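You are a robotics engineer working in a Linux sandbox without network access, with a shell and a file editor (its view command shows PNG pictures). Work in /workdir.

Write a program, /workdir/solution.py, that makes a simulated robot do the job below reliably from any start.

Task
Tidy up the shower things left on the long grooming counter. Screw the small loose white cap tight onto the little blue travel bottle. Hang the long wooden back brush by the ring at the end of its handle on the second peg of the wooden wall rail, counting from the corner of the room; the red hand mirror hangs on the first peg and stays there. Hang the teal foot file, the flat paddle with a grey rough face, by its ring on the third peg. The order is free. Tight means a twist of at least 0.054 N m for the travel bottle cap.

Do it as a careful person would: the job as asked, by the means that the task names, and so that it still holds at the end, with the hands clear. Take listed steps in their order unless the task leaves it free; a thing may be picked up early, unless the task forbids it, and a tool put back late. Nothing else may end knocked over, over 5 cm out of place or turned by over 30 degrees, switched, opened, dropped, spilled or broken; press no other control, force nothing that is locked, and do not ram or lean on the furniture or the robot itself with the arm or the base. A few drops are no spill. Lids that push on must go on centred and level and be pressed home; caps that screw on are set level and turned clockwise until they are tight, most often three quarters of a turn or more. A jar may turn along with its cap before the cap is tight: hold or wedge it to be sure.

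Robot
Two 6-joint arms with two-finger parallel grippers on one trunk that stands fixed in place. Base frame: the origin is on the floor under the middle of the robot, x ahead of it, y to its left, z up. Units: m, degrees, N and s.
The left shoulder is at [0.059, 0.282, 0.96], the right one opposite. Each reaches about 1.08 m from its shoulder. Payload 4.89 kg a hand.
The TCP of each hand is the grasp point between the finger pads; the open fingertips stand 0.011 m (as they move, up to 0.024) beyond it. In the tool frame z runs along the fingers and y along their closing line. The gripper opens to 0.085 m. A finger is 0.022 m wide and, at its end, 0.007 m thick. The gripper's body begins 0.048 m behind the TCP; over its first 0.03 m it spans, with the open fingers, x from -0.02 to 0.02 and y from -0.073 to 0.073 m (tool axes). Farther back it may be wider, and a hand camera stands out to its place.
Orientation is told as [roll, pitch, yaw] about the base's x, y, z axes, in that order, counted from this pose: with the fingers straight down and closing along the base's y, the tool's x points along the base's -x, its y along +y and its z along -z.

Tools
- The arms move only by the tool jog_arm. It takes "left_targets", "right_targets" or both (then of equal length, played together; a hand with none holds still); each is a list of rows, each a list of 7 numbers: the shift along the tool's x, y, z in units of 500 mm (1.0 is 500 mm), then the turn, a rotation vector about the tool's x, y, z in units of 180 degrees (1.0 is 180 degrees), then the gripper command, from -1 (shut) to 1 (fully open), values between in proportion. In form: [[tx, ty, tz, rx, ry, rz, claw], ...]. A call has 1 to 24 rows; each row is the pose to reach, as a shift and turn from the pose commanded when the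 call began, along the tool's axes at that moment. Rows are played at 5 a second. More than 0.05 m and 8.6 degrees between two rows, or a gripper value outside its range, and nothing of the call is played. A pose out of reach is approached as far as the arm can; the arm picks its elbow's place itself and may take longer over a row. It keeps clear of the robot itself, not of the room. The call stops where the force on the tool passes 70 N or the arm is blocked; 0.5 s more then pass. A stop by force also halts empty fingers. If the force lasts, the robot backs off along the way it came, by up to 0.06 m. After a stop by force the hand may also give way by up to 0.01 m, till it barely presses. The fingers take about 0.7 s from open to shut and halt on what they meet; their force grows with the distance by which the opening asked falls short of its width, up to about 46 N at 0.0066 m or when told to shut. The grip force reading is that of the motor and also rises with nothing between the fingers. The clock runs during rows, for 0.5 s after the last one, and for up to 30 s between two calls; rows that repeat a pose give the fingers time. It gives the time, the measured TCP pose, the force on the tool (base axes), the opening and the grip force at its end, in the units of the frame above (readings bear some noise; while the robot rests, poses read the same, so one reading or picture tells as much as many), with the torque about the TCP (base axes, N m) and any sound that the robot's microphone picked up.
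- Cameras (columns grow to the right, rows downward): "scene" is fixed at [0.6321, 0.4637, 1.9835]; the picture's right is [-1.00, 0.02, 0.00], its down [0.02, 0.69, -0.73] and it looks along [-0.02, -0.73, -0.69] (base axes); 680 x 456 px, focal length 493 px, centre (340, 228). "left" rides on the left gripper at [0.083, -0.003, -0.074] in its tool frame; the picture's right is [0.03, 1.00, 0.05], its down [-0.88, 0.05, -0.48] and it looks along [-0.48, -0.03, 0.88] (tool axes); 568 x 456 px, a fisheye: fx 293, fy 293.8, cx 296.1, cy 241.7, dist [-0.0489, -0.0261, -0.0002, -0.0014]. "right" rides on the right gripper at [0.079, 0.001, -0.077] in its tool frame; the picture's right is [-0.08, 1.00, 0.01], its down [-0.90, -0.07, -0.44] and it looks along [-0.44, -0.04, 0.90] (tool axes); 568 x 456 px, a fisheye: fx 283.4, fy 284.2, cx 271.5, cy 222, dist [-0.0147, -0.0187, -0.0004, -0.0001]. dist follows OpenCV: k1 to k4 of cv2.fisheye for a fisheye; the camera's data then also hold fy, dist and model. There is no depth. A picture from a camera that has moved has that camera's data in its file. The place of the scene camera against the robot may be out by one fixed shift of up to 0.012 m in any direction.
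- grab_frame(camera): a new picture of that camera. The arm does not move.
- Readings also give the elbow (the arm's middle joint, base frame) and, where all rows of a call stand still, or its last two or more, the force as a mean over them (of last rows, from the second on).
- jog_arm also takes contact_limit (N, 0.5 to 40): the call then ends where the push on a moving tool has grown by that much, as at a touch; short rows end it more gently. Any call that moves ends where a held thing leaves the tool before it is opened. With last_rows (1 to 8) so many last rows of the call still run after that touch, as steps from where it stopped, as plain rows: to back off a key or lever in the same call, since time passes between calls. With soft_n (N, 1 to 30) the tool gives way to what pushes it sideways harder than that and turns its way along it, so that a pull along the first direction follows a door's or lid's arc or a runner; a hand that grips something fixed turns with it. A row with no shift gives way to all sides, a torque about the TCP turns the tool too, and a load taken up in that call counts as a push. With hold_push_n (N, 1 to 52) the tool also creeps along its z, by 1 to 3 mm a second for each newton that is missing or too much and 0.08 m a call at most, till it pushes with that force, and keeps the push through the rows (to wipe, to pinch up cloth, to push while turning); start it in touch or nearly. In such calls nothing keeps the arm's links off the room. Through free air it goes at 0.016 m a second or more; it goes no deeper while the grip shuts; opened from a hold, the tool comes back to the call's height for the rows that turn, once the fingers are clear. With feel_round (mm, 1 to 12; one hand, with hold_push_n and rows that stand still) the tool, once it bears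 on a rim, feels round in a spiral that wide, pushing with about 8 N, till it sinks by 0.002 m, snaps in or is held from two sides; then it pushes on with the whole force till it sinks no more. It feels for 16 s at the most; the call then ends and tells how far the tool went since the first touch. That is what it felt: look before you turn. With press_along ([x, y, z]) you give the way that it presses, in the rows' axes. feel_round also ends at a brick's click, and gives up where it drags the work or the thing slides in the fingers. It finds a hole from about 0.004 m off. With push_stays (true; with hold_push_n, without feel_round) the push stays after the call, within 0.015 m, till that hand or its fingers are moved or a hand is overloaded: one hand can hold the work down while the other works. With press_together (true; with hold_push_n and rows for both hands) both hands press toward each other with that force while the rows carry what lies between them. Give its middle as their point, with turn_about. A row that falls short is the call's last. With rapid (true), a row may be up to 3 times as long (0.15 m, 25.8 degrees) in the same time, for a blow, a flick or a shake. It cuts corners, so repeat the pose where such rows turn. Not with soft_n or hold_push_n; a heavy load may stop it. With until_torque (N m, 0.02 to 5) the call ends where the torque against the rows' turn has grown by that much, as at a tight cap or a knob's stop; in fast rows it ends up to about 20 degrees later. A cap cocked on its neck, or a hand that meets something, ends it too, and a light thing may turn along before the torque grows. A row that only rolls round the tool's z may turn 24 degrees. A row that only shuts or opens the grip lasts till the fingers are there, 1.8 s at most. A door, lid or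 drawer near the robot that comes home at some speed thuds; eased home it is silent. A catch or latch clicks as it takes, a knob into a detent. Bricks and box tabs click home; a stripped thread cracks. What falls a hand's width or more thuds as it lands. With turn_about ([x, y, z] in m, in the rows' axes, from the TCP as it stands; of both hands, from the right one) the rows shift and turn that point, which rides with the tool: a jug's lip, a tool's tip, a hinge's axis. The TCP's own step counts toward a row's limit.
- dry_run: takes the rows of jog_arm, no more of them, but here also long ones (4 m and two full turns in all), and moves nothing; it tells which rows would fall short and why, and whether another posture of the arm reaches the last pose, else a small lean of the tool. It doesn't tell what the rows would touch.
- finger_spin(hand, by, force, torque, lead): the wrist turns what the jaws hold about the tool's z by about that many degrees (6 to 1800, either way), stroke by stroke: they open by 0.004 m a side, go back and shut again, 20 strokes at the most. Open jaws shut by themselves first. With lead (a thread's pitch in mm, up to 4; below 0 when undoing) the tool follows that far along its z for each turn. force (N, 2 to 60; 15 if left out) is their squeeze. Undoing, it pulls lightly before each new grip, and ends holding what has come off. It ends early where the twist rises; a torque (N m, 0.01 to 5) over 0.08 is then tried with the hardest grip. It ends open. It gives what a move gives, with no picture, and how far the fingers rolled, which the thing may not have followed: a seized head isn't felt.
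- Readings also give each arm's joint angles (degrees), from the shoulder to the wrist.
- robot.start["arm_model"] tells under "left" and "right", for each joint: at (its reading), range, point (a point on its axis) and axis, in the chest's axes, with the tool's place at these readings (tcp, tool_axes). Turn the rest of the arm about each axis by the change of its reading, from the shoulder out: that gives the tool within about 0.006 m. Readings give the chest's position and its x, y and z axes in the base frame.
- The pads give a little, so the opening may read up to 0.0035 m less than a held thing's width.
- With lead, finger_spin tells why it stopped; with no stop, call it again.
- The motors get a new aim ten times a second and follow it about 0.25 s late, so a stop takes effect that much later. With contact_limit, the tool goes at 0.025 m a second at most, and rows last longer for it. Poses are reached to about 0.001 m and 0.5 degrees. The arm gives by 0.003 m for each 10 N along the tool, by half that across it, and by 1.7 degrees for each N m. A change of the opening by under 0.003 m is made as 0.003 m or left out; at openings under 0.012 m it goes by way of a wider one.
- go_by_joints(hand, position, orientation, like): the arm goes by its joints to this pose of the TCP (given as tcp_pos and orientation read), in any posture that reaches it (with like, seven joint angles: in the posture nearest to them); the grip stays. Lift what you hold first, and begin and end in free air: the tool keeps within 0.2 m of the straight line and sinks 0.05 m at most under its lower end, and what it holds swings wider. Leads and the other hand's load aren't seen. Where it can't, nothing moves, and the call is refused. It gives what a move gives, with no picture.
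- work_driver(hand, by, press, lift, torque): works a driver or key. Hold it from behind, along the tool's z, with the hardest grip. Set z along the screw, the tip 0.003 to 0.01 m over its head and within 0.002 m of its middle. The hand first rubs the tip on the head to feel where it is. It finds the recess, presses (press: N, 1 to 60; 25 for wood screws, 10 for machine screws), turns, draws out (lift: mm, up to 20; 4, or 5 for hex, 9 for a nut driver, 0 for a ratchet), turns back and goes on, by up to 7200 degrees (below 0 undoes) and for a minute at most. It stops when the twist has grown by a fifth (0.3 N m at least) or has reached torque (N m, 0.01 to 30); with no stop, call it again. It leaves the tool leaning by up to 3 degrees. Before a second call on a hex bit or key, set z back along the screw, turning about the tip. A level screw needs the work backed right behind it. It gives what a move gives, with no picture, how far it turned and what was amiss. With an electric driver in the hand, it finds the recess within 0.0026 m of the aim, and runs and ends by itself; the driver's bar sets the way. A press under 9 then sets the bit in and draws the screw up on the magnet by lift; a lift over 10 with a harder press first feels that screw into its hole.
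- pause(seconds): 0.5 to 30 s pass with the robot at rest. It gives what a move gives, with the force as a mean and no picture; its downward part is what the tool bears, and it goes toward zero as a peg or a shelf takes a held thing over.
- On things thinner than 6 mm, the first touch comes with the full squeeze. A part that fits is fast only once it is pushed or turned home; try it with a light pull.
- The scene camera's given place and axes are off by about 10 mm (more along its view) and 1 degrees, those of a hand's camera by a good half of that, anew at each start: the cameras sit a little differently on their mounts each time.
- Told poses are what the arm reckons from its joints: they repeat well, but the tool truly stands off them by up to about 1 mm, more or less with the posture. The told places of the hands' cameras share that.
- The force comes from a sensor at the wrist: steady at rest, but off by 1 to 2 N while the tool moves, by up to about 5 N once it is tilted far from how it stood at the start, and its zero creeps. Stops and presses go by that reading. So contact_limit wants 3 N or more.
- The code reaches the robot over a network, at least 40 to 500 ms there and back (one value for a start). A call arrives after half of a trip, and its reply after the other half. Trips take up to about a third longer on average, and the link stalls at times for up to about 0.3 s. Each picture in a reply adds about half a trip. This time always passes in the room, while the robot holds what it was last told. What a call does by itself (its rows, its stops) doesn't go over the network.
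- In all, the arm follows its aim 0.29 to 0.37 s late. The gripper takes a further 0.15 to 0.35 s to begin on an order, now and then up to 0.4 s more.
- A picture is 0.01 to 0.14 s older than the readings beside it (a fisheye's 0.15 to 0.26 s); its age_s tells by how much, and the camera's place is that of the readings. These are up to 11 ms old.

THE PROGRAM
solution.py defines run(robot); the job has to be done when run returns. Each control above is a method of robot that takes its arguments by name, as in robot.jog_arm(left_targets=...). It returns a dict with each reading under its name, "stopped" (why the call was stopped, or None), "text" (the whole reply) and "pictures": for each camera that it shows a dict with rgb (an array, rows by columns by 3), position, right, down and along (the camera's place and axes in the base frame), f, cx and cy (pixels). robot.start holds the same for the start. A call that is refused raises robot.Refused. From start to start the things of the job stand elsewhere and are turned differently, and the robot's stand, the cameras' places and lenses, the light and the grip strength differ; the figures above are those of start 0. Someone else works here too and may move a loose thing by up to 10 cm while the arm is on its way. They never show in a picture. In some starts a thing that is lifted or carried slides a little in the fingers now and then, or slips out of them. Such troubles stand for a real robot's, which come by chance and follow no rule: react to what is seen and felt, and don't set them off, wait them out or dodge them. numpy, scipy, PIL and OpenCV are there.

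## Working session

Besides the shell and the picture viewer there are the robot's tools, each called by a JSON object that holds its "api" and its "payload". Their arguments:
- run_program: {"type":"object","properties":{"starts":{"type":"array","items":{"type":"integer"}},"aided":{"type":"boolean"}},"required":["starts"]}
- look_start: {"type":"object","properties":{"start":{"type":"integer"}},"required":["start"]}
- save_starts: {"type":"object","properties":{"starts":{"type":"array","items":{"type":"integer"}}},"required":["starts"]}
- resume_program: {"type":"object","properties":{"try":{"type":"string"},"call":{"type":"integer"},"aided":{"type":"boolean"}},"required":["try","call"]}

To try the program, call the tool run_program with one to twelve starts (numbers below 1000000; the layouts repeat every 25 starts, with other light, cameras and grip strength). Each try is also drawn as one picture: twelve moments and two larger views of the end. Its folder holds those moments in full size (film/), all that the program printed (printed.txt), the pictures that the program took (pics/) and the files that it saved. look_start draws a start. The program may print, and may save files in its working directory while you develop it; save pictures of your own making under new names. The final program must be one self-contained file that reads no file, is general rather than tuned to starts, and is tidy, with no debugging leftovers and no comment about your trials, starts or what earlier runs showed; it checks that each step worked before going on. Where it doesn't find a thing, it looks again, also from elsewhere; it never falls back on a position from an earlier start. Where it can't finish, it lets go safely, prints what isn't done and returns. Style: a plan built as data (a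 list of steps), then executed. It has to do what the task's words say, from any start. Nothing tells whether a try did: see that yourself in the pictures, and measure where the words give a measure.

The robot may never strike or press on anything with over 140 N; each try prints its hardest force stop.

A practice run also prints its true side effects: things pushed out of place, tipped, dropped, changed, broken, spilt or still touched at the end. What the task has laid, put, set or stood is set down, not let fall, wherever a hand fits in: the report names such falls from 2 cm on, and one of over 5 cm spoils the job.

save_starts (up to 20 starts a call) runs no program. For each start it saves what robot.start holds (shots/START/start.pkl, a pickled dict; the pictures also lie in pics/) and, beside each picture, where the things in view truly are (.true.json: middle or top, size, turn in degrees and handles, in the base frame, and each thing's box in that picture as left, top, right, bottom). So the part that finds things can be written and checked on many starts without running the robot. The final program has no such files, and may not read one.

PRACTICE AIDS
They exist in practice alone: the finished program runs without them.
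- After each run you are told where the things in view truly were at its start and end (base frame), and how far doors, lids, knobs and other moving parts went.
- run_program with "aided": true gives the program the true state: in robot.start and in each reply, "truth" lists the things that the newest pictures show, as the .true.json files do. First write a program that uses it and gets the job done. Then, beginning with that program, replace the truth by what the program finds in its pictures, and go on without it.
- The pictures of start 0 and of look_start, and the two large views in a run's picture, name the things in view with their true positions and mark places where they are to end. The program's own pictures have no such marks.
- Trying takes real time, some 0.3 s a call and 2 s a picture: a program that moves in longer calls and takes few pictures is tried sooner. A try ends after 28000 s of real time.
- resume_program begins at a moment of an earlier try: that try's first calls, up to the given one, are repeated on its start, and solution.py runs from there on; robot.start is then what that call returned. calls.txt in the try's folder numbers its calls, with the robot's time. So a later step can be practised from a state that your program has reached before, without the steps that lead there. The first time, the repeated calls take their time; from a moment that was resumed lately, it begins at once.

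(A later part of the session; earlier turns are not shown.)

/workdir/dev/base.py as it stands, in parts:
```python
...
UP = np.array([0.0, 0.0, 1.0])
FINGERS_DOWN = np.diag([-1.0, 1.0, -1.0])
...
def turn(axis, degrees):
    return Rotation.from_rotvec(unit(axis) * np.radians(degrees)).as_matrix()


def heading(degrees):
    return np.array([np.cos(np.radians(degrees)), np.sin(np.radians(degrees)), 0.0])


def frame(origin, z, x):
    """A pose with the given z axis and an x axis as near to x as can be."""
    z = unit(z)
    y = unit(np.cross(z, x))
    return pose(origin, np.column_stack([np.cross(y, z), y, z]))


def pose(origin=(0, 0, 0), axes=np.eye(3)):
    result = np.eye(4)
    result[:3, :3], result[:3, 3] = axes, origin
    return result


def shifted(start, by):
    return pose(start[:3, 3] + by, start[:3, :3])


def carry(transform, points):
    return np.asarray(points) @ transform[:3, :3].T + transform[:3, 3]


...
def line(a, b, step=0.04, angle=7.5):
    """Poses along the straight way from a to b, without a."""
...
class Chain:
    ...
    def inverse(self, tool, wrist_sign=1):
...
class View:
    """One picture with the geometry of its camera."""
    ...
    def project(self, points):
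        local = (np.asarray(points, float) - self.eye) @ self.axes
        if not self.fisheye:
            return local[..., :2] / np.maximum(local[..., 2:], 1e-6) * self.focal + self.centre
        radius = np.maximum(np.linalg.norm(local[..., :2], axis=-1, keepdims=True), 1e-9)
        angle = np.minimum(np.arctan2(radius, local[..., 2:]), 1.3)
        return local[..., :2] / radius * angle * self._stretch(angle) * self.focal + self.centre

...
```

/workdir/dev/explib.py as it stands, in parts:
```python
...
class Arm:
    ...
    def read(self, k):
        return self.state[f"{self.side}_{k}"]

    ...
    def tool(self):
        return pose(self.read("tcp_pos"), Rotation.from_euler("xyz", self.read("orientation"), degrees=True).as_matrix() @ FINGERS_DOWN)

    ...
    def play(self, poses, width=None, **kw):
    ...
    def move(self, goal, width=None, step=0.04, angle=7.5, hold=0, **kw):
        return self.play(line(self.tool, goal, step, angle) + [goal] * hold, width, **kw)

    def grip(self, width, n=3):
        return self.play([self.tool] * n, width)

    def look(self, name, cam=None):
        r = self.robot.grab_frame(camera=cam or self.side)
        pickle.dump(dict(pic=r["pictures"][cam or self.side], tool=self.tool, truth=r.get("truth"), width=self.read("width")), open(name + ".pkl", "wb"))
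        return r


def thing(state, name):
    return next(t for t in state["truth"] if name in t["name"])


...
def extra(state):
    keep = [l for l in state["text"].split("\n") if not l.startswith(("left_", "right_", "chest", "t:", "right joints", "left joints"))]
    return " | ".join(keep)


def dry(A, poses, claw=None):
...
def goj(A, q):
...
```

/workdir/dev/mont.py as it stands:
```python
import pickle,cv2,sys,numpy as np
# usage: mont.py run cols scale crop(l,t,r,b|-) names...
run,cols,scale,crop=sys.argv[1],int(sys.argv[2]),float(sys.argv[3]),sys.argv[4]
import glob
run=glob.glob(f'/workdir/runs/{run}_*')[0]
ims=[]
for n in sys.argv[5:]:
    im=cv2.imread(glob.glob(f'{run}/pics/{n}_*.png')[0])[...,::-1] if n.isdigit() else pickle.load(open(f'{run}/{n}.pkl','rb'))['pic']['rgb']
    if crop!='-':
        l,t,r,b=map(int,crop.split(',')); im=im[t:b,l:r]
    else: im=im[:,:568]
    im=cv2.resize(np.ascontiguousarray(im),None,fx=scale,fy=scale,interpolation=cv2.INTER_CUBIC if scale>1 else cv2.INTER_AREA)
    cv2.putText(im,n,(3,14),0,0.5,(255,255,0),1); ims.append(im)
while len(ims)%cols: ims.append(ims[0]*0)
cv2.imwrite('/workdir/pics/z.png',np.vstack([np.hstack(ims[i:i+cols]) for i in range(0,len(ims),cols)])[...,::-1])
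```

{"api": "resume_program", "payload": {"try": "runs/006_start0", "call": 29, "aided": true}}

```text
start 0: the program ran to its end; ended at 131 s after 42 calls; force stops 0; side effects: the hand isn't clear of travel shampoo/cap; picture: runs/007_start0/film.png
truly, at the start (base frame, m): travel shampoo bottle middle [0.861, -0.082, 0.898], turned 27.0 degrees; back brush middle [0.866, -0.389, 0.87], turned -89.0 degrees; second peg top [0.962, -0.682, 1.342], turned 176.0 degrees; pumice foot file middle [0.697, -0.367, 0.862], turned -105.0 degrees; third peg top [0.853, -0.674, 1.342], turned 176.0 degrees
truly, at the end (base frame, m): travel shampoo bottle middle [0.862, -0.08, 0.898], turned -78.0 degrees; back brush middle [0.866, -0.389, 0.87], turned -89.0 degrees; second peg top [0.962, -0.682, 1.342], turned 176.0 degrees; pumice foot file middle [0.697, -0.367, 0.862], turned -105.0 degrees; third peg top [0.853, -0.674, 1.342], turned 176.0 degrees; travel bottle cap middle [0.862, -0.08, 0.936], turned -38.0 degrees; sponge middle [0.972, -0.186, 0.873]; bangle middle [0.983, 0.028, 0.863], turned -4.0 degrees; comb middle [1.036, -0.071, 0.86], turned -91.0 degrees; toothbrush middle [1.033, -0.116, 0.866], turned -96.0 degrees; rinse cup middle [1.091, 0.065, 0.9], turned -94.0 degrees; gel nail tip stand middle [1.057, -0.309, 0.873], turned -4.0 degrees; measuring jug middle [1.021, 0.188, 0.925], turned 66.0 degrees; gel nail tip stand middle [1.055, -0.344, 0.873], turned -4.0 degrees; gel nail tip stand middle [1.052, -0.38, 0.873], turned -4.0 degrees; electric toothbrush middle [1.239, -0.104, 0.954], turned -94.0 degrees
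truly, parts that move: electric toothbrush power button slides from 0 (shut) to 3 (open) mm: -0 at the start, -0 to -0 on the way, -0 at the end
start [0.8601, -0.082, 0.9562] -160.0 F [1.7, -0.4, 3.5] Mz 0.0 w 0.02 | b [0.86, -0.082] 23.0 0 cap 0.937 rel 173.0 
regrip [0.8599, -0.0814, 0.9533] 110.0 F [0.7, 0.7, 0.1] Mz 0.0 w 0.0207 | b [0.86, -0.082] 23.0 0 cap 0.937 rel 173.0 
push 10 [0.8602, -0.0814, 0.9527] 70.0 F [-0.5, 0.0, 9.6] Mz 0.01 w 0.0207 | b [0.86, -0.082] 21.0 0 cap 0.937 rel 135.0 
push 10 [0.8603, -0.0816, 0.9524] 40.1 F [2.0, 0.7, 8.8] Mz 0.0 w 0.0207 | b [0.86, -0.082] 21.0 0 cap 0.937 rel 105.0 
push 10 [0.8603, -0.0817, 0.9521] 20.1 F [1.2, -1.2, 10.1] Mz -0.01 w 0.0207 | b [0.86, -0.082] 21.0 0 cap 0.936 rel 86.0 
push 10 [0.8604, -0.082, 0.9519] 0.2 F [0.5, 0.2, 9.6] Mz 0.03 w 0.0207 | b [0.86, -0.082] 21.0 0 cap 0.936 rel 66.0 
push 10 [0.8599, -0.0826, 0.9517] -19.6 F [-0.6, -1.4, 9.2] Mz 0.03 w 0.0207 | b [0.859, -0.082] 19.0 0 cap 0.936 rel 48.0 
push 20 [0.8587, -0.0826, 0.9517] -39.8 F [-3.4, -2.5, 21.0] Mz 0.05 w 0.0207 | b [0.858, -0.082] 7.0 0 cap 0.936 rel 40.0 
push 20 [0.859, -0.0821, 0.9516] -59.7 F [0.0, -1.5, 20.8] Mz 0.07 w 0.0207 | b [0.859, -0.081] -13.0 0 cap 0.936 rel 40.0 
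push 30 [0.86, -0.0819, 0.9514] -79.5 F [-1.8, -0.3, 29.9] Mz 0.17 w 0.0207 | b [0.86, -0.081] -32.0 0 cap 0.936 rel 39.0 
push 30 [0.8599, -0.0824, 0.9513] -99.7 F [-0.4, -1.9, 29.8] Mz 0.1 w 0.0207 | b [0.86, -0.081] -52.0 0 cap 0.936 rel 39.0 
push 40 [0.8594, -0.081, 0.9482] -119.7 F [-2.6, -1.0, 39.9] Mz 0.18 w 0.0207 | b [0.86, -0.08] -60.0 0 cap 0.936 rel 39.0 
push 40 [0.8599, -0.0806, 0.9479] -139.6 F [-2.1, 1.2, 40.0] Mz 0.14 w 0.0205 | b [0.861, -0.08] -77.0 0 cap 0.936 rel 39.0 
[0.06, 0.12, 0.03] [-1.8, 1.3, 39.8]
[0.05, 0.09, 0.01] [-1.9, 1.3, 39.9]
[0.08, 0.09, 0.0] [-1.7, 1.0, 39.9]
[0.06, 0.12, 0.0] [-1.4, 1.2, 39.8]
[0.04, 0.1, 0.01] [-1.4, 1.3, 39.9]
open [0.8607, -0.0807, 0.9479] -139.9 F [0.1, 0.4, 0.4] Mz 0.02 w 0.0405 | b [0.862, -0.08] -78.0 0 cap 0.936 rel 40.0 
[-0.05, 0.02, 0.02] [0.1, 0.4, 0.4]
[-0.01, 0.03, 0.01] [0.2, 0.1, 0.2]
[-0.07, 0.02, 0.01] [0.2, 0.6, 0.5]
[-0.01, 0.04, 0.01] [0.2, 0.2, 0.5]
[0.0, 0.02, 0.02] [0.1, 0.2, 0.4]
```

```bash
cd /workdir/dev; cat > e7.py <<'EOF'


def run(robot):
    R = Arm(robot, "right")
    z0 = 0.858
    D = lambda x, y, z: frame((x, y, z), -UP, (-1, 0, 0))
    def rep(tag):
        r = R.state
        b, c = thing(r, "shampoo bottle"), thing(r, "bottle cap")
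        print(tag, R.read("tcp_pos"), R.read("orientation")[2], "F", R.read("contact_force"), "Mz", R.read("moment")[2], "| b", b["centre"][:2], b["yaw"], b["tilt"], "cap", c["centre"], "rel", (c["yaw"] - b["yaw"]) % 360, extra(R.state)[:110])
        return np.array(b["centre"]), np.array(c["centre"])
    R.look("a")
    R.state = robot.pause(seconds=0.5)
    b, c = rep("start")
    off = np.array([-0.001, 0.0])
    for d, mode in (((0, 0), "p"), ((0.001, 0), "p"), ((-0.001, 0), "p"), ((0, 0.001), "p"), ((0, -0.001), "p"), ((-0.002, 0), "p"), ((0, -0.002), "p"), ((0.002, 0), "f"), ((0, 0.003), "f")):
        xy = b[:2] + off + d
        R.move(D(*xy, z0 + 0.110), hold=1)
        R.move(D(*xy, z0 + 0.094), step=0.0007, contact_limit=3); rep(f"touch {d}")
        if mode == "p":
            R.move(R.tool @ pose(axes=turn(UP, -10)), angle=2, hold=2, hold_push_n=5); rep("  push")
        else:
            R.play([R.tool] * 3, hold_push_n=5, feel_round=4); rep("  feel")
        R.move(D(*xy, z0 + 0.112), step=0.004, hold=1); b, c = rep("  lift")
    xy = b[:2] + off
    R.move(frame((*xy, z0 + 0.112), -UP, heading(180 + 150)), hold=1)
    b, c = rep("turned")
    R.move(shifted(R.tool, [*(b - c)[:2], 0]), hold=1)
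    R.move(shifted(R.tool, -0.018 * UP), step=0.0007, contact_limit=3); rep("touch")
    for k in range(2):
        R.move(R.tool @ pose(axes=turn(UP, 125)), angle=6, hold_push_n=12); rep("run")
    R.grip(0.03); R.move(R.tool @ pose(axes=turn(UP, -150)), hold=1); R.grip(0.0); rep("regrip")
    for push in (18, 18, 24, 30):
        R.play([R.tool] * 6, hold_push_n=push)
        R.move(R.tool @ pose(axes=turn(UP, 40)), angle=2, hold_push_n=push, until_torque=0.08); rep(f"tighten {push}")
        if R.state["stopped"]: print(extra(R.state)); break
    for push in (6, 10, 14, 18, 22, 26, 30):
        R.play([R.tool] * 6, hold_push_n=push)
        R.move(R.tool @ pose(axes=turn(UP, -12)), angle=2, hold_push_n=push); rep(f"undo {push}")
EOF
cat base.py explib.py e7.py > ../solution.py
```

```text
(no output)
```

{"api": "resume_program", "payload": {"try": "runs/005_start0", "call": 17, "aided": true}}

```text
start 0: the program ran to its end; ended at 230 s after 62 calls; force stops 0; side effects: travel shampoo is still touched; travel shampoo/cap is still touched; picture: runs/008_start0/film.png
truly, at the start (base frame, m): travel shampoo bottle middle [0.861, -0.082, 0.898], turned 27.0 degrees; back brush middle [0.866, -0.389, 0.87], turned -89.0 degrees; second peg top [0.962, -0.682, 1.342], turned 176.0 degrees; pumice foot file middle [0.697, -0.367, 0.862], turned -105.0 degrees; third peg top [0.853, -0.674, 1.342], turned 176.0 degrees
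truly, at the end (base frame, m): travel shampoo bottle middle [0.862, -0.082, 0.898], turned -134.0 degrees; back brush middle [0.866, -0.389, 0.87], turned -89.0 degrees; second peg top [0.962, -0.682, 1.342], turned 176.0 degrees; pumice foot file middle [0.697, -0.367, 0.862], turned -105.0 degrees; third peg top [0.853, -0.674, 1.342], turned 176.0 degrees; travel bottle cap middle [0.862, -0.082, 0.936], turned -18.0 degrees; sponge middle [0.972, -0.186, 0.873]; bangle middle [0.983, 0.028, 0.863], turned -4.0 degrees; comb middle [1.036, -0.071, 0.86], turned -91.0 degrees; toothbrush middle [1.033, -0.116, 0.866], turned -96.0 degrees; rinse cup middle [1.091, 0.065, 0.9], turned -94.0 degrees; gel nail tip stand middle [1.057, -0.309, 0.873], turned -4.0 degrees; measuring jug middle [1.021, 0.188, 0.925], turned 66.0 degrees; gel nail tip stand middle [1.055, -0.344, 0.873], turned -4.0 degrees; gel nail tip stand middle [1.052, -0.38, 0.873], turned -4.0 degrees; electric toothbrush middle [1.239, -0.104, 0.954], turned -94.0 degrees
938] rel 287.0 stopped in row 21 (right hand): the force on the tool changed by as much as was asked; the commanded pose now 
  feel [0.8602, -0.0822, 0.9566] -0.7 F [0.5, 1.2, 3.6] Mz -0.02 | b [0.862, -0.082] 110.0 0 cap [0.861, -0.082, 0.938] rel 248.0 the right tool went since the first touch: [0.0003, -0.0002, -0.0004]
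  lift [0.8606, -0.0823, 0.9687] 0.3 F [0.6, 0.5, -1.0] Mz -0.03 | b [0.862, -0.082] 111.0 0 cap [0.861, -0.082, 0.95] rel 248.0 
turned [0.8606, -0.082, 0.9695] 150.2 F [0.4, 0.9, -0.7] Mz -0.01 | b [0.86, -0.081] -99.0 0 cap [0.86, -0.081, 0.951] rel 248.0 
touch [0.8609, -0.082, 0.9563] 150.1 F [0.3, 0.5, 1.5] Mz 0.02 | b [0.86, -0.081] -99.0 0 cap [0.86, -0.081, 0.938] rel 248.0 stopped in row 23 (right hand): the force on the tool changed by as much as was asked; the commanded pose now 
run [0.8598, -0.0816, 0.9551] 25.2 F [-2.8, -0.3, 10.2] Mz 0.0 | b [0.861, -0.081] -101.0 0 cap [0.861, -0.081, 0.936] rel 125.0 
run [0.8605, -0.0814, 0.9545] -99.4 F [-2.2, 0.6, 9.9] Mz 0.05 | b [0.86, -0.082] -168.0 0 cap [0.86, -0.082, 0.936] rel 67.0 
regrip [0.8608, -0.0816, 0.9481] 50.1 F [0.1, 0.0, 0.8] Mz 0.0 | b [0.861, -0.082] -169.0 0 cap [0.86, -0.082, 0.936] rel 68.0 
tighten 18 [0.8605, -0.0816, 0.9481] 49.5 F [0.1, 1.2, 1.7] Mz -0.01 | b [0.86, -0.082] -169.0 0 cap [0.86, -0.082, 0.936] rel 67.0 stopped in row 3 (right hand): the torque grew by the amount asked; the commanded pose is now the measured one
stopped in row 3 (right hand): the torque grew by the amount asked; the commanded pose is now the measured one
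undo 6 [0.8607, -0.0816, 0.948] 61.4 F [-2.5, 1.0, 6.7] Mz -0.05 | b [0.861, -0.082] -158.0 0 cap [0.861, -0.082, 0.936] rel 68.0 
undo 10 [0.861, -0.0815, 0.948] 73.2 F [-1.2, 0.6, 8.7] Mz -0.03 | b [0.861, -0.082] -146.0 0 cap [0.861, -0.082, 0.936] rel 68.0 
undo 14 [0.8608, -0.0817, 0.948] 85.2 F [-2.8, -0.2, 13.3] Mz -0.06 | b [0.861, -0.082] -138.0 0 cap [0.861, -0.082, 0.936] rel 72.0 
undo 18 [0.8606, -0.0816, 0.9481] 97.4 F [-2.7, 0.5, 17.5] Mz -0.05 | b [0.861, -0.082] -136.0 0 cap [0.861, -0.082, 0.936] rel 82.0 
undo 22 [0.8606, -0.0816, 0.9482] 109.3 F [-2.7, 1.1, 20.7] Mz -0.04 | b [0.861, -0.082] -135.0 0 cap [0.861, -0.082, 0.936] rel 93.0 
undo 26 [0.8608, -0.0817, 0.9483] 121.3 F [-4.4, 0.1, 26.1] Mz -0.06 | b [0.861, -0.082] -135.0 0 cap [0.861, -0.082, 0.936] rel 105.0 
undo 30 [0.8608, -0.0817, 0.9484] 133.4 F [-1.4, -0.2, 30.8] Mz -0.05 | b [0.862, -0.082] -134.0 0 cap [0.862, -0.082, 0.936] rel 116.0
```

```bash
cd /workdir; head -n 29 runs/008_start0/printed.txt | sed 's/stopped in row/row/; s/(right hand): the force on the tool changed.*//' | cut -c1-260
```

```text
start [0.8618, -0.081, 0.9732] -0.1 F [-0.1, 0.1, -0.5] Mz 0.01 | b [0.861, -0.082] 27.0 0 cap [0.863, -0.081, 0.955] rel 329.0 
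touch (0, 0) [0.8601, -0.082, 0.9638] -0.1 F [-0.4, 0.4, 0.7] Mz 0.0 | b [0.861, -0.082] 27.0 0 cap [0.861, -0.082, 0.945] rel 329.0 row 10 
  push [0.86, -0.0822, 0.9576] 10.1 F [1.0, 0.1, 4.2] Mz 0.02 | b [0.861, -0.082] 28.0 0 cap [0.861, -0.082, 0.939] rel 338.0 
  lift [0.86, -0.0816, 0.9673] 0.3 F [0.6, 0.3, -0.1] Mz 0.0 | b [0.861, -0.082] 19.0 0 cap [0.861, -0.082, 0.948] rel 337.0 
touch (0.001, 0) [0.8612, -0.082, 0.9577] -0.2 F [0.1, 0.3, 0.2] Mz 0.0 | b [0.862, -0.082] 19.0 0 cap [0.862, -0.082, 0.939] rel 337.0 row 19 
  push [0.8603, -0.0818, 0.9574] 9.7 F [-0.3, 0.9, 5.5] Mz -0.01 | b [0.861, -0.081] 25.0 0 cap [0.861, -0.081, 0.939] rel 341.0 
  lift [0.8612, -0.0825, 0.9677] 0.2 F [0.3, 0.7, -0.8] Mz 0.0 | b [0.862, -0.083] 16.0 0 cap [0.862, -0.082, 0.949] rel 340.0 
touch (-0.001, 0) [0.86, -0.0833, 0.9577] -0.3 F [0.6, 0.1, 0.9] Mz 0.02 | b [0.861, -0.083] 16.0 0 cap [0.861, -0.083, 0.939] rel 340.0 row 20 
  push [0.8595, -0.0833, 0.9576] 9.9 F [0.5, -0.3, 5.4] Mz -0.02 | b [0.861, -0.083] 26.0 0 cap [0.861, -0.083, 0.939] rel 340.0 
  lift [0.8601, -0.0822, 0.9676] -0.1 F [-0.1, 0.5, -0.7] Mz -0.01 | b [0.861, -0.082] 17.0 0 cap [0.861, -0.082, 0.949] rel 339.0 
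touch (0, 0.001) [0.8599, -0.0815, 0.9574] -0.1 F [0.7, 0.1, 1.6] Mz 0.0 | b [0.861, -0.081] 17.0 0 cap [0.861, -0.081, 0.939] rel 340.0 row 19 
  push [0.8597, -0.081, 0.9574] 10.0 F [-0.1, 1.8, 4.1] Mz -0.05 | b [0.861, -0.08] 26.0 0 cap [0.861, -0.08, 0.939] rel 341.0 
  lift [0.8605, -0.0811, 0.9682] 0.1 F [0.4, -0.1, -0.6] Mz 0.01 | b [0.862, -0.081] 16.0 0 cap [0.862, -0.081, 0.949] rel 341.0 
touch (0, -0.001) [0.8616, -0.0825, 0.9578] 0.1 F [-0.3, 0.3, 0.7] Mz -0.01 | b [0.862, -0.082] 16.0 0 cap [0.863, -0.082, 0.939] rel 341.0 row 18 
  push [0.8608, -0.0816, 0.9575] 9.8 F [0.5, 1.3, 4.7] Mz -0.01 | b [0.862, -0.081] 26.0 0 cap [0.862, -0.081, 0.939] rel 341.0 
  lift [0.8611, -0.0829, 0.9678] 0.1 F [0.7, 0.0, -0.9] Mz -0.01 | b [0.862, -0.083] 16.0 1 cap [0.862, -0.083, 0.949] rel 341.0 
touch (-0.002, 0) [0.8593, -0.0829, 0.9576] 0.1 F [0.6, 0.4, 0.9] Mz -0.01 | b [0.86, -0.083] 16.0 0 cap [0.86, -0.083, 0.939] rel 341.0 row 20 
  push [0.8593, -0.0828, 0.9575] 9.8 F [-0.5, 0.1, 3.7] Mz -0.03 | b [0.86, -0.082] 26.0 0 cap [0.86, -0.082, 0.939] rel 341.0 
  lift [0.8595, -0.0825, 0.9673] 0.2 F [-0.3, 0.8, -0.1] Mz 0.0 | b [0.86, -0.083] 17.0 1 cap [0.86, -0.082, 0.949] rel 340.0 
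touch (0, -0.002) [0.8588, -0.0845, 0.9576] 0.2 F [-0.2, 0.1, 0.7] Mz 0.0 | b [0.86, -0.084] 17.0 0 cap [0.86, -0.084, 0.939] rel 340.0 row 21 
  push [0.8586, -0.0846, 0.9575] 9.5 F [-0.4, 0.6, 4.7] Mz -0.02 | b [0.859, -0.084] 26.0 0 cap [0.859, -0.084, 0.939] rel 341.0 
  lift [0.8588, -0.0855, 0.967] 0.4 F [0.6, 0.2, -1.0] Mz -0.01 | b [0.859, -0.085] 17.0 0 cap [0.86, -0.085, 0.948] rel 340.0 
touch (0.002, 0) [0.8608, -0.085, 0.9577] -0.1 F [0.2, -0.1, 1.2] Mz -0.02 | b [0.861, -0.085] 17.0 0 cap [0.862, -0.085, 0.939] rel 340.0 row 19 
  feel [0.8605, -0.0846, 0.957] 0.8 F [0.0, 0.1, 6.3] Mz -0.01 | b [0.862, -0.084] 71.0 0 cap [0.862, -0.085, 0.938] rel 288.0 the right tool went since the first touch: [0.0, 0.0006, -0.0006]
  lift [0.8596, -0.0848, 0.968] -0.6 F [0.1, 0.9, -0.3] Mz -0.02 | b [0.861, -0.085] 70.0 1 cap [0.861, -0.085, 0.95] rel 288.0 
touch (0, 0.003) [0.8599, -0.0821, 0.9571] -0.1 F [0.2, 0.2, 0.9] Mz -0.01 | b [0.861, -0.082] 71.0 0 cap [0.861, -0.082, 0.938] rel 287.0 row 21 
  feel [0.8602, -0.0822, 0.9566] -0.7 F [0.5, 1.2, 3.6] Mz -0.02 | b [0.862, -0.082] 110.0 0 cap [0.861, -0.082, 0.938] rel 248.0 the right tool went since the first touch: [0.0003, -0.0002, -0.0004]
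  lift [0.8606, -0.0823, 0.9687] 0.3 F [0.6, 0.5, -1.0] Mz -0.03 | b [0.862, -0.082] 111.0 0 cap [0.861, -0.082, 0.95] rel 248.0 
turned [0.8606, -0.082, 0.9695] 150.2 F [0.4, 0.9, -0.7] Mz -0.01 | b [0.86, -0.081] -99.0 0 cap [0.86, -0.081, 0.951] rel 248.0 
```

```bash
cd /workdir/dev; cat > e8.py <<'EOF'


def run(robot):
    R = Arm(robot, "right")
    def rep(tag):
        r = R.state
        b, c = thing(r, "shampoo bottle"), thing(r, "bottle cap")
        print(tag, R.read("tcp_pos")[2], R.read("orientation")[2], "Fz", R.read("contact_force")[2], "Mz", R.read("moment")[2], "w", R.read("width"), "| b", b["yaw"], "cap", c["centre"][2], "rel", (c["yaw"] - b["yaw"]) % 360, extra(R.state)[:60])
    def at(z, a=0):
        T = R.tool @ pose(axes=turn(UP, a)); T[2, 3] = z
        return T
    R.look("a")
    R.state = robot.pause(seconds=0.5); rep("start")
    R.play([R.tool] * 2); rep("plain")
    R.grip(0.03); rep("open")
    R.move(at(0.9555, -150)); R.move(at(0.9555, -150), hold=1); rep("back")
    R.grip(0.0); rep("regrip")
    R.move(R.tool @ pose(axes=turn(UP, 90)), angle=6, hold_push_n=8); rep("run")
    for k in range(6):
        R.move(R.tool @ pose(axes=turn(UP, 10)), angle=2, hold_push_n=8); rep("run")
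    def undo(pushes):
        for push in pushes:
            R.play([R.tool] * 6 + line(R.tool, R.tool @ pose(axes=turn(UP, -8)), angle=2), hold_push_n=push); rep(f"undo {push}")
    undo((4, 8, 12, 16))
    R.play([R.tool] * 6 + line(R.tool, R.tool @ pose(axes=turn(UP, 50)), angle=3), hold_push_n=26); rep("tighten 26")
    R.play([R.tool] * 2); rep("plain")
    undo((8, 12, 16, 20, 24, 28, 32, 32, 32))
    R.play([R.tool] * 6 + line(R.tool, R.tool @ pose(axes=turn(UP, 50)), angle=3), hold_push_n=30, until_torque=0.08); rep("until")
    undo((8, 12, 16, 20, 24, 28, 32, 32))
    R.grip(0.03); rep("open")
    R.move(shifted(R.tool, UP * 0.1), 0.04)
EOF
cat base.py explib.py e8.py > ../solution.py
```

```text
(no output)
```

{"api": "resume_program", "payload": {"try": "runs/006_start0", "call": 29, "aided": true}}

```text
start 0: the program ran to its end; ended at 180 s after 40 calls; force stops 0; side effects: none; picture: runs/009_start0/film.png
truly, at the start (base frame, m): travel shampoo bottle middle [0.861, -0.082, 0.898], turned 27.0 degrees; back brush middle [0.866, -0.389, 0.87], turned -89.0 degrees; second peg top [0.962, -0.682, 1.342], turned 176.0 degrees; pumice foot file middle [0.697, -0.367, 0.862], turned -105.0 degrees; third peg top [0.853, -0.674, 1.342], turned 176.0 degrees
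truly, at the end (base frame, m): travel shampoo bottle middle [0.861, -0.081, 0.898], turned 24.0 degrees; back brush middle [0.866, -0.389, 0.87], turned -89.0 degrees; second peg top [0.962, -0.682, 1.342], turned 176.0 degrees; pumice foot file middle [0.697, -0.367, 0.862], turned -105.0 degrees; third peg top [0.853, -0.674, 1.342], turned 176.0 degrees; travel bottle cap middle [0.861, -0.081, 0.936], turned 116.0 degrees; sponge middle [0.972, -0.186, 0.873]; bangle middle [0.983, 0.028, 0.863], turned -4.0 degrees; comb middle [1.036, -0.071, 0.86], turned -91.0 degrees; toothbrush middle [1.033, -0.116, 0.866], turned -96.0 degrees; rinse cup middle [1.091, 0.065, 0.9], turned -94.0 degrees; measuring jug middle [1.021, 0.188, 0.925], turned 66.0 degrees; gel nail tip stand middle [1.057, -0.309, 0.873], turned -4.0 degrees; gel nail tip stand middle [1.055, -0.344, 0.873], turned -4.0 degrees; electric toothbrush power button middle [1.224, -0.103, 0.975], slid to -0.0 (shut 0.0, open 0.003); electric toothbrush power button middle [1.229, -0.049, 0.975], slid to -0.0 (shut 0.0, open 0.003)
truly, parts that move: electric toothbrush power button slides from 0 (shut) to 3 (open) mm: -0 at the start, -0 to -0 on the way, -0 at the end
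23.0 cap 0.937 rel 173.0 
back 0.9558 140.0 Fz -0.1 Mz -0.01 w 0.0304 | b 23.0 cap 0.937 rel 173.0 
regrip 0.9559 139.9 Fz 0.1 Mz 0.0 w 0.0207 | b 23.0 cap 0.937 rel 173.0 
run 0.9546 50.3 Fz 8.6 Mz -0.01 w 0.0207 | b 19.0 cap 0.936 rel 88.0 
run 0.9544 40.2 Fz 7.7 Mz 0.01 w 0.0207 | b 18.0 cap 0.936 rel 79.0 
run 0.9544 30.2 Fz 7.3 Mz 0.0 w 0.0207 | b 18.0 cap 0.936 rel 69.0 
run 0.9543 20.2 Fz 9.2 Mz 0.01 w 0.0207 | b 17.0 cap 0.936 rel 60.0 
run 0.9543 10.3 Fz 7.3 Mz 0.0 w 0.0207 | b 13.0 cap 0.936 rel 54.0 
run 0.9541 0.5 Fz 7.1 Mz 0.03 w 0.0207 | b 5.0 cap 0.936 rel 52.0 
run 0.9541 -9.7 Fz 6.8 Mz 0.0 w 0.0207 | b -4.0 cap 0.936 rel 51.0 
undo 4 0.9542 -2.1 Fz 3.2 Mz -0.02 w 0.0207 | b 4.0 cap 0.936 rel 51.0 
undo 8 0.9542 6.1 Fz 8.4 Mz -0.01 w 0.0207 | b 8.0 cap 0.936 rel 55.0 
undo 12 0.9542 14.0 Fz 11.4 Mz -0.07 w 0.0207 | b 11.0 cap 0.936 rel 60.0 
undo 16 0.9543 22.1 Fz 17.2 Mz -0.04 w 0.0207 | b 12.0 cap 0.936 rel 67.0 
tighten 26 0.9538 -27.5 Fz 26.7 Mz 0.18 w 0.0207 | b -9.0 cap 0.936 rel 39.0 
plain 0.9538 -27.8 Fz 26.2 Mz 0.04 w 0.0207 | b -10.0 cap 0.936 rel 40.0 
undo 8 0.9538 -20.2 Fz 7.8 Mz -0.02 w 0.0207 | b -2.0 cap 0.936 rel 39.0 
undo 12 0.9539 -12.0 Fz 11.6 Mz -0.03 w 0.0207 | b 4.0 cap 0.936 rel 41.0 
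undo 16 0.954 -4.0 Fz 15.0 Mz -0.02 w 0.0207 | b 7.0 cap 0.936 rel 46.0 
undo 20 0.954 4.0 Fz 20.2 Mz -0.07 w 0.0207 | b 8.0 cap 0.936 rel 53.0 
undo 24 0.9541 11.8 Fz 23.3 Mz -0.05 w 0.0207 | b 8.0 cap 0.936 rel 61.0 
undo 28 0.9541 19.9 Fz 29.3 Mz -0.07 w 0.0207 | b 9.0 cap 0.936 rel 68.0 
undo 32 0.9542 27.8 Fz 31.1 Mz -0.01 w 0.0207 | b 10.0 cap 0.936 rel 75.0 
undo 32 0.9542 35.9 Fz 30.4 Mz -0.06 w 0.0207 | b 10.0 cap 0.936 rel 83.0 
undo 32 0.9543 44.1 Fz 33.2 Mz -0.03 w 0.0207 | b 11.0 cap 0.936 rel 90.0 
until 0.9537 -5.6 Fz 30.6 Mz 0.06 w 0.0207 | b 10.0 cap 0.936 rel 42.0 
undo 8 0.9537 1.8 Fz 7.8 Mz -0.05 w 0.0207 | b 17.0 cap 0.936 rel 42.0 
undo 12 0.9538 9.8 Fz 13.4 Mz -0.04 w 0.0207 | b 20.0 cap 0.936 rel 47.0 
undo 16 0.9538 18.0 Fz 16.9 Mz -0.07 w 0.0207 | b 21.0 cap 0.936 rel 54.0 
undo 20 0.9539 26.0 Fz 20.5 Mz -0.05 w 0.0207 | b 21.0 cap 0.936 rel 62.0 
undo 24 0.954 34.0 Fz 25.5 Mz -0.07 w 0.0207 | b 22.0 cap 0.936 rel 69.0 
undo 28 0.954 42.0 Fz 28.1 Mz -0.03 w 0.0207 | b 22.0 cap 0.936 rel 77.0 
undo 32 0.9541 50.0 Fz 31.8 Mz -0.01 w 0.0207 | b 23.0 cap 0.936 rel 85.0 
undo 32 0.9541 58.0 Fz 30.3 Mz -0.06 w 0.0207 | b 23.0 cap 0.936 rel 92.0 
open 0.9542 58.0 Fz -0.4 Mz 0.0 w 0.0299 | b 24.0 cap 0.936 rel 92.0
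```

```bash
cd /workdir/dev && cat > t3.py <<'EOF'
from base import *
import pickle
out=[]
def side(v,T,plane):
    g=np.arange(-0.16,0.16,0.0006); A,B=np.meshgrid(g,g-0.12)
    P=np.stack([A,0*A,B],-1) if plane=='x' else np.stack([0*A+0.08,A,B],-1)
    uv=v.project(carry(T,P)).astype(np.float32)
    im=(255*(cv2.remap(v.rgb,uv[...,0],uv[...,1],cv2.INTER_CUBIC)/255.)**0.5).astype(np.uint8)
    for k in np.arange(0,0.32,0.02):
        i=int(k/0.0006); im[i,::5]=(255,255,0); im[::5,i]=(255,255,0)
    print(np.round(carry(np.linalg.inv(T),v.eye),2))
    return im
d=pickle.load(open('../runs/002_start0/l1.pkl','rb')); out.append(side(View(d['pic']),d['tool'],'x'))
for s in (12,11):
    d=pickle.load(open(f'../shots/{s}/start.pkl','rb')); out.append(side(View(d['pictures']['scene']),pose(d['left_tcp_pos'],Rotation.from_euler('xyz',d['left_orientation'],degrees=True).as_matrix()@FINGERS_DOWN),'x'))
cv2.imwrite('../pics/z.png',np.hstack(out)[...,::-1])
for s in range(14):
    d=pickle.load(open(f'../shots/{s}/start.pkl','rb')); print(s,d['left_orientation'],d['left_joint angles'],d['right_orientation'],d['right_joint angles'])
EOF
python3 t3.py
```

```text
[ 0.4   0.36 -0.35]
[-0.08  0.49 -0.36]
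[-0.5   0.24 -0.53]
0 [0.0, 0.0, 0.0] [0.5, -3.8, 0.0, 80.9, 77.1, 90.0, 0.5] [0.0, 0.1, -0.1] [-22.5, -21.6, 0.0, 62.1, 40.5, 90.0, -22.5]
1 [0.0, -0.1, 0.1] [36.1, 23.3, 0.0, 13.5, 36.9, 90.0, 36.2] [0.1, 0.0, 0.1] [-15.9, -17.4, 0.0, 57.9, 40.5, 89.9, -16.0]
2 [0.0, 0.0, 0.0] [0.5, -3.8, 0.0, 80.9, 77.1, 90.0, 0.5] [0.0, 0.0, 0.0] [-30.5, -23.4, 0.0, 60.3, 36.9, 90.0, -30.5]
3 [0.1, 0.0, 0.0] [36.1, 22.2, 0.0, 16.2, 38.3, 90.0, 36.1] [0.0, 0.0, 0.0] [10.8, -12.3, 0.0, 55.4, 43.1, 90.0, 10.7]
4 [0.0, -0.1, 0.0] [35.8, 18.7, 0.0, 23.3, 42.1, 90.0, 35.8] [0.0, 0.0, 0.0] [-21.5, -16.8, 0.0, 51.8, 35.0, 90.0, -21.6]
5 [0.0, 0.0, 0.0] [35.1, 18.2, 0.0, 23.6, 41.8, 90.0, 35.1] [0.0, -0.1, 0.1] [8.3, -9.1, 0.0, 44.2, 35.1, 90.1, 8.2]
6 [0.0, 0.0, 0.0] [37.5, 21.1, 0.0, 21.2, 42.2, 90.0, 37.5] [-0.1, -0.1, 0.0] [-16.0, -16.6, 0.0, 55.8, 39.4, 90.0, -16.0]
7 [0.0, 0.0, 0.0] [37.7, 21.9, 0.0, 19.5, 41.5, 90.0, 37.7] [-0.1, -0.1, 0.0] [-13.0, -17.6, 0.0, 61.3, 43.9, 90.0, -13.0]
8 [0.0, 0.0, 0.0] [32.1, 12.8, 0.0, 31.1, 43.9, 90.0, 32.1] [0.0, 0.0, -0.1] [16.7, -7.1, 0.0, 52.5, 45.4, 90.0, 16.8]
9 [0.0, -0.1, 0.0] [0.5, -3.9, 0.0, 80.9, 77.1, 90.0, 0.5] [0.0, -0.1, 0.0] [-14.2, -17.2, 0.0, 59.2, 42.0, 90.0, -14.2]
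10 [0.0, 0.1, 0.0] [0.5, -3.8, 0.0, 80.9, 77.1, 90.0, 0.5] [0.0, 0.0, 0.0] [-28.3, -23.1, 0.0, 61.0, 38.0, 90.0, -28.2]
11 [0.0, 0.0, 0.0] [0.5, -3.8, 0.0, 80.9, 77.1, 90.0, 0.5] [0.0, -0.1, 0.0] [-25.8, -18.5, 0.0, 52.4, 34.0, 90.0, -25.8]
12 [0.0, 0.0, 0.0] [31.7, 10.5, 0.0, 35.9, 46.4, 90.0, 31.6] [0.0, 0.0, 0.1] [12.7, -12.1, 0.0, 58.0, 46.0, 90.0, 12.6]
13 [0.0, 0.0, 0.0] [38.1, 24.3, 0.0, 14.7, 39.0, 90.0, 38.1] [-0.1, 0.0, 0.1] [-23.7, -22.3, 0.0, 62.7, 40.4, 90.1, -23.7]
```

View /workdir/pics/z.png

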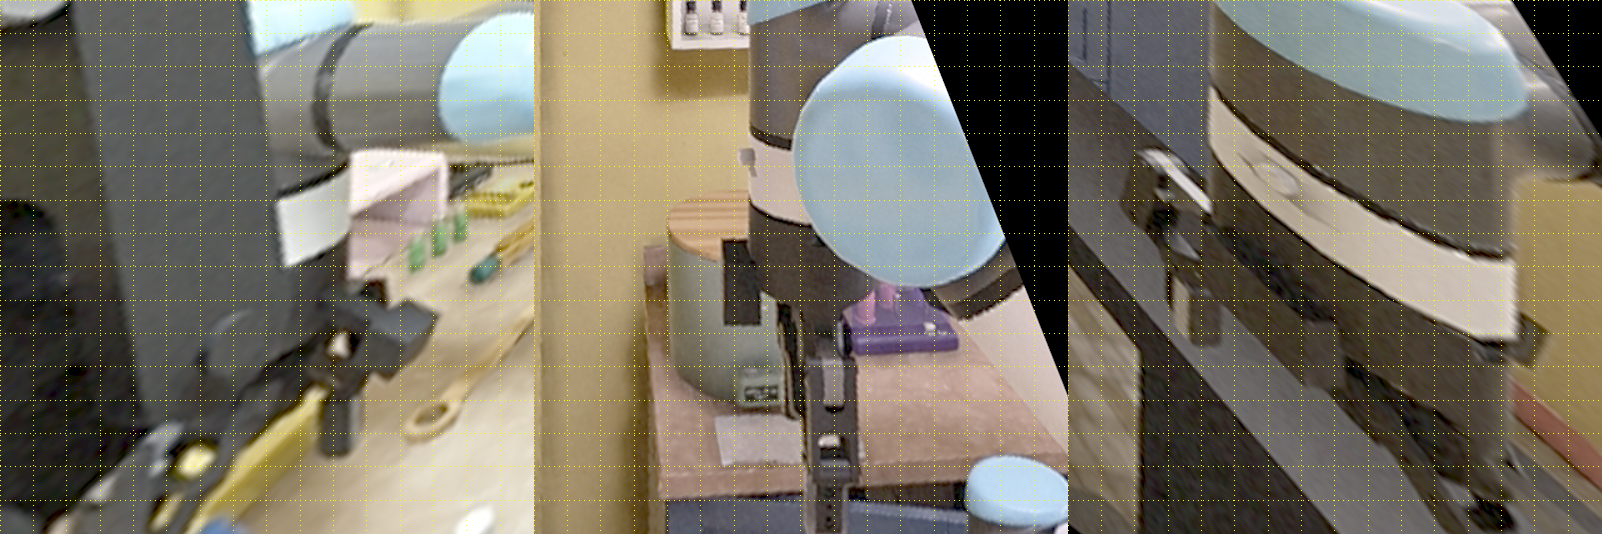

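```bash
cd /workdir/dev; cat > e9.py <<'EOF'


def run(robot):
    R = Arm(robot, "right"); L = Arm(robot, "left")
    z0 = 0.858
    D = lambda x, y, z: frame((x, y, z), -UP, (-1, 0, 0))
    def rep(tag):
        r = R.state
        b, c = thing(r, "shampoo bottle"), thing(r, "bottle cap")
        print(tag, R.read("tcp_pos"), "F", R.read("contact_force"), "Mz", R.read("moment")[2], "| b", b["centre"][:2], b["yaw"], b["tilt"], "cap", c["centre"], "rel", (c["yaw"] - b["yaw"]) % 360, extra(R.state)[:70])
        return np.array(b["centre"]), np.array(c["centre"])
    R.look("a")
    for x in (0.8632, 0.8622, 0.8615, 0.8610, 0.8605):
        R.move(D(x, -0.0818, z0 + 0.109), hold=1)
        R.play([R.tool] * 8, hold_push_n=4); b, c = rep("push")
        if c[2] < 0.942: break
        R.move(R.tool @ pose(axes=turn(UP, -10)), angle=2, hold=2, hold_push_n=6); b, c = rep("  wiggle")
        if c[2] < 0.942: break
        R.look(f"rim{int(x*1e4)}")
    b = b[:2]
    az = np.degrees(np.arctan2(b[1] - 0.42, b[0] - 0.06))
    R.move(frame(R.tool[:3, 3], -UP, heading(az + 90 + 15)), hold_push_n=8); rep("run")
    R.grip(0.03)
    def ltool(tau, up, h, back):
        z = heading(az) * np.cos(np.radians(tau)) - UP * np.sin(np.radians(tau))
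        return frame(np.array([*b, z0 + h]) - z * (0.01 + back), z, UP * up)
    R.move(frame(R.tool[:3, 3], -UP, heading(az + 195))); R.move(frame(R.tool[:3, 3], -UP, heading(az + 15 - 30))); R.move(frame(R.tool[:3, 3], -UP, heading(az + 15)));  print(R.joints)
    R.grip(0.0); rep("regrip")
    L.move(ltool(45, -1, 0.10, 0.12), 0.05); print(L.joints, extra(L.state))
    for tau in (45, 40, 35):
        for h in (0.03, 0.04):
            print(tau, h, dry(L, [ltool(tau, -1, h, k) for k in np.arange(0.1, -0.016, -0.005)])["text"][:200])
    goj(L, np.array([15, 10, 70, 40, 20, 0.]))
    goj(L, np.array([15, 10, 70, 10, -20, 0.]))
    q = L.chain.inverse(ltool(15, 1, 0.12, 0.12), -1); print(q)
    goj(L, q)
    for tau in (10, 15, 20, 25):
        for h in (0.035, 0.045):
            print(tau, h, dry(L, [ltool(tau, 1, h, k) for k in np.arange(0.1, -0.016, -0.005)])["text"][:200])
    L.look("l1"); L.look("s1", "scene")
EOF
cat base.py explib.py e9.py > ../solution.py
```

```text
(no output)
```

{"api": "resume_program", "payload": {"try": "runs/005_start0", "call": 17, "aided": true}}

```text
start 0: the program ran to its end; ended at 101 s after 42 calls; force stops 0; side effects: travel shampoo/cap is still touched; picture: runs/010_start0/film.png
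truly, at the start (base frame, m): travel shampoo bottle middle [0.861, -0.082, 0.898], turned 27.0 degrees; back brush middle [0.866, -0.389, 0.87], turned -89.0 degrees; second peg top [0.962, -0.682, 1.342], turned 176.0 degrees; pumice foot file middle [0.697, -0.367, 0.862], turned -105.0 degrees; third peg top [0.853, -0.674, 1.342], turned 176.0 degrees
truly, at the end (base frame, m): travel shampoo bottle middle [0.862, -0.082, 0.898], turned 29.0 degrees; back brush middle [0.866, -0.389, 0.87], turned -89.0 degrees; second peg top [0.962, -0.682, 1.342], turned 176.0 degrees; pumice foot file middle [0.697, -0.367, 0.862], turned -105.0 degrees; third peg top [0.853, -0.674, 1.342], turned 176.0 degrees; travel bottle cap middle [0.862, -0.082, 0.938], turned -110.0 degrees; sponge middle [0.972, -0.186, 0.873]; bangle middle [0.983, 0.028, 0.863], turned -4.0 degrees; comb middle [1.036, -0.071, 0.86], turned -91.0 degrees; toothbrush middle [1.033, -0.116, 0.866], turned -96.0 degrees; rinse cup middle [1.091, 0.065, 0.9], turned -94.0 degrees; gel nail tip stand middle [1.057, -0.309, 0.873], turned -4.0 degrees; measuring jug middle [1.021, 0.188, 0.925], turned 66.0 degrees; gel nail tip stand middle [1.055, -0.344, 0.873], turned -4.0 degrees; gel nail tip stand middle [1.052, -0.38, 0.873], turned -4.0 degrees; electric toothbrush middle [1.239, -0.104, 0.954], turned -94.0 degrees
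push [0.8626, -0.0821, 0.9641] F [0.7, 0.5, 3.7] Mz -0.01 | b [0.861, -0.082] 27.0 0 cap [0.863, -0.082, 0.945] rel 329.0 
  wiggle [0.8626, -0.0818, 0.9642] F [0.2, 0.9, 5.0] Mz -0.01 | b [0.861, -0.082] 27.0 0 cap [0.864, -0.081, 0.945] rel 339.0 
push [0.8621, -0.0821, 0.9642] F [1.0, 0.3, 4.5] Mz 0.01 | b [0.861, -0.082] 27.0 0 cap [0.863, -0.082, 0.945] rel 329.0 
  wiggle [0.8624, -0.0813, 0.9641] F [1.1, 0.5, 5.8] Mz -0.01 | b [0.861, -0.081] 28.0 0 cap [0.863, -0.081, 0.945] rel 338.0 
push [0.8615, -0.0822, 0.9642] F [0.7, 0.4, 3.8] Mz 0.0 | b [0.861, -0.081] 28.0 0 cap [0.862, -0.082, 0.945] rel 328.0 
  wiggle [0.8617, -0.082, 0.9642] F [1.1, 1.2, 5.5] Mz 0.0 | b [0.861, -0.082] 28.0 0 cap [0.862, -0.081, 0.945] rel 338.0 
push [0.8605, -0.0818, 0.9637] F [-0.2, 0.6, 3.6] Mz -0.01 | b [0.861, -0.082] 28.0 0 cap [0.861, -0.082, 0.945] rel 328.0 
  wiggle [0.8609, -0.0823, 0.9576] F [0.1, 0.1, 6.1] Mz -0.01 | b [0.862, -0.082] 30.0 0 cap [0.862, -0.082, 0.939] rel 337.0 
run [0.8615, -0.082, 0.9564] F [2.1, 0.3, 7.4] Mz 0.01 | b [0.862, -0.083] 29.0 0 cap [0.861, -0.083, 0.938] rel 221.0 
[  14.    59.8   27.3   87.1   89.9 -148.8]
regrip [0.8607, -0.0822, 0.9519] F [0.2, 0.4, 0.2] Mz -0.02 | b [0.862, -0.082] 29.0 0 cap [0.862, -0.082, 0.938] rel 221.0 
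[ 20.7  34.4  79.6 158.2  82.1  -8.2] 
45 0.03 every row is in reach
45 0.04 every row is in reach
40 0.03 every row is in reach
40 0.04 every row is in reach
35 0.03 every row is in reach
35 0.04 every row is in reach
goj [15. 10. 70. 40. 20.  0.] -> [14.9  9.9 70.2 40.3 20.   0. ] 92.2 
goj [ 15.  10.  70.  10. -20.   0.] -> [ 15.   10.1  69.8   9.8 -19.8   0.1] 94.2 
[ 18.84662657  33.31583308  78.3160909    6.24407419 -77.26011746
  -3.47316092]
goj [ 19.  33.  78.   6. -77.  -3.] -> [ 18.8  33.3  78.4   6.5 -77.2  -3.4] 96.6 
10 0.035 every row is in reach
10 0.045 every row is in reach
15 0.035 every row is in reach
15 0.045 every row is in reach
20 0.035 every row is in reach
20 0.045 every row is in reach
25 0.035 every row is in reach
25 0.045 every row is in reach
```

```bash
cd /workdir; head -n 14 runs/010_start0/printed.txt | cut -c1-220; python3 dev/mont.py 010 2 1.3 - l1 s1
```

```text
push [0.8626, -0.0821, 0.9641] F [0.7, 0.5, 3.7] Mz -0.01 | b [0.861, -0.082] 27.0 0 cap [0.863, -0.082, 0.945] rel 329.0 
  wiggle [0.8626, -0.0818, 0.9642] F [0.2, 0.9, 5.0] Mz -0.01 | b [0.861, -0.082] 27.0 0 cap [0.864, -0.081, 0.945] rel 339.0 
push [0.8621, -0.0821, 0.9642] F [1.0, 0.3, 4.5] Mz 0.01 | b [0.861, -0.082] 27.0 0 cap [0.863, -0.082, 0.945] rel 329.0 
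  wiggle [0.8624, -0.0813, 0.9641] F [1.1, 0.5, 5.8] Mz -0.01 | b [0.861, -0.081] 28.0 0 cap [0.863, -0.081, 0.945] rel 338.0 
push [0.8615, -0.0822, 0.9642] F [0.7, 0.4, 3.8] Mz 0.0 | b [0.861, -0.081] 28.0 0 cap [0.862, -0.082, 0.945] rel 328.0 
  wiggle [0.8617, -0.082, 0.9642] F [1.1, 1.2, 5.5] Mz 0.0 | b [0.861, -0.082] 28.0 0 cap [0.862, -0.081, 0.945] rel 338.0 
push [0.8605, -0.0818, 0.9637] F [-0.2, 0.6, 3.6] Mz -0.01 | b [0.861, -0.082] 28.0 0 cap [0.861, -0.082, 0.945] rel 328.0 
  wiggle [0.8609, -0.0823, 0.9576] F [0.1, 0.1, 6.1] Mz -0.01 | b [0.862, -0.082] 30.0 0 cap [0.862, -0.082, 0.939] rel 337.0 
run [0.8615, -0.082, 0.9564] F [2.1, 0.3, 7.4] Mz 0.01 | b [0.862, -0.083] 29.0 0 cap [0.861, -0.083, 0.938] rel 221.0 
[  14.    59.8   27.3   87.1   89.9 -148.8]
regrip [0.8607, -0.0822, 0.9519] F [0.2, 0.4, 0.2] Mz -0.02 | b [0.862, -0.082] 29.0 0 cap [0.862, -0.082, 0.938] rel 221.0 
[ 20.7  34.4  79.6 158.2  82.1  -8.2] 
45 0.03 every row is in reach
45 0.04 every row is in reach
```

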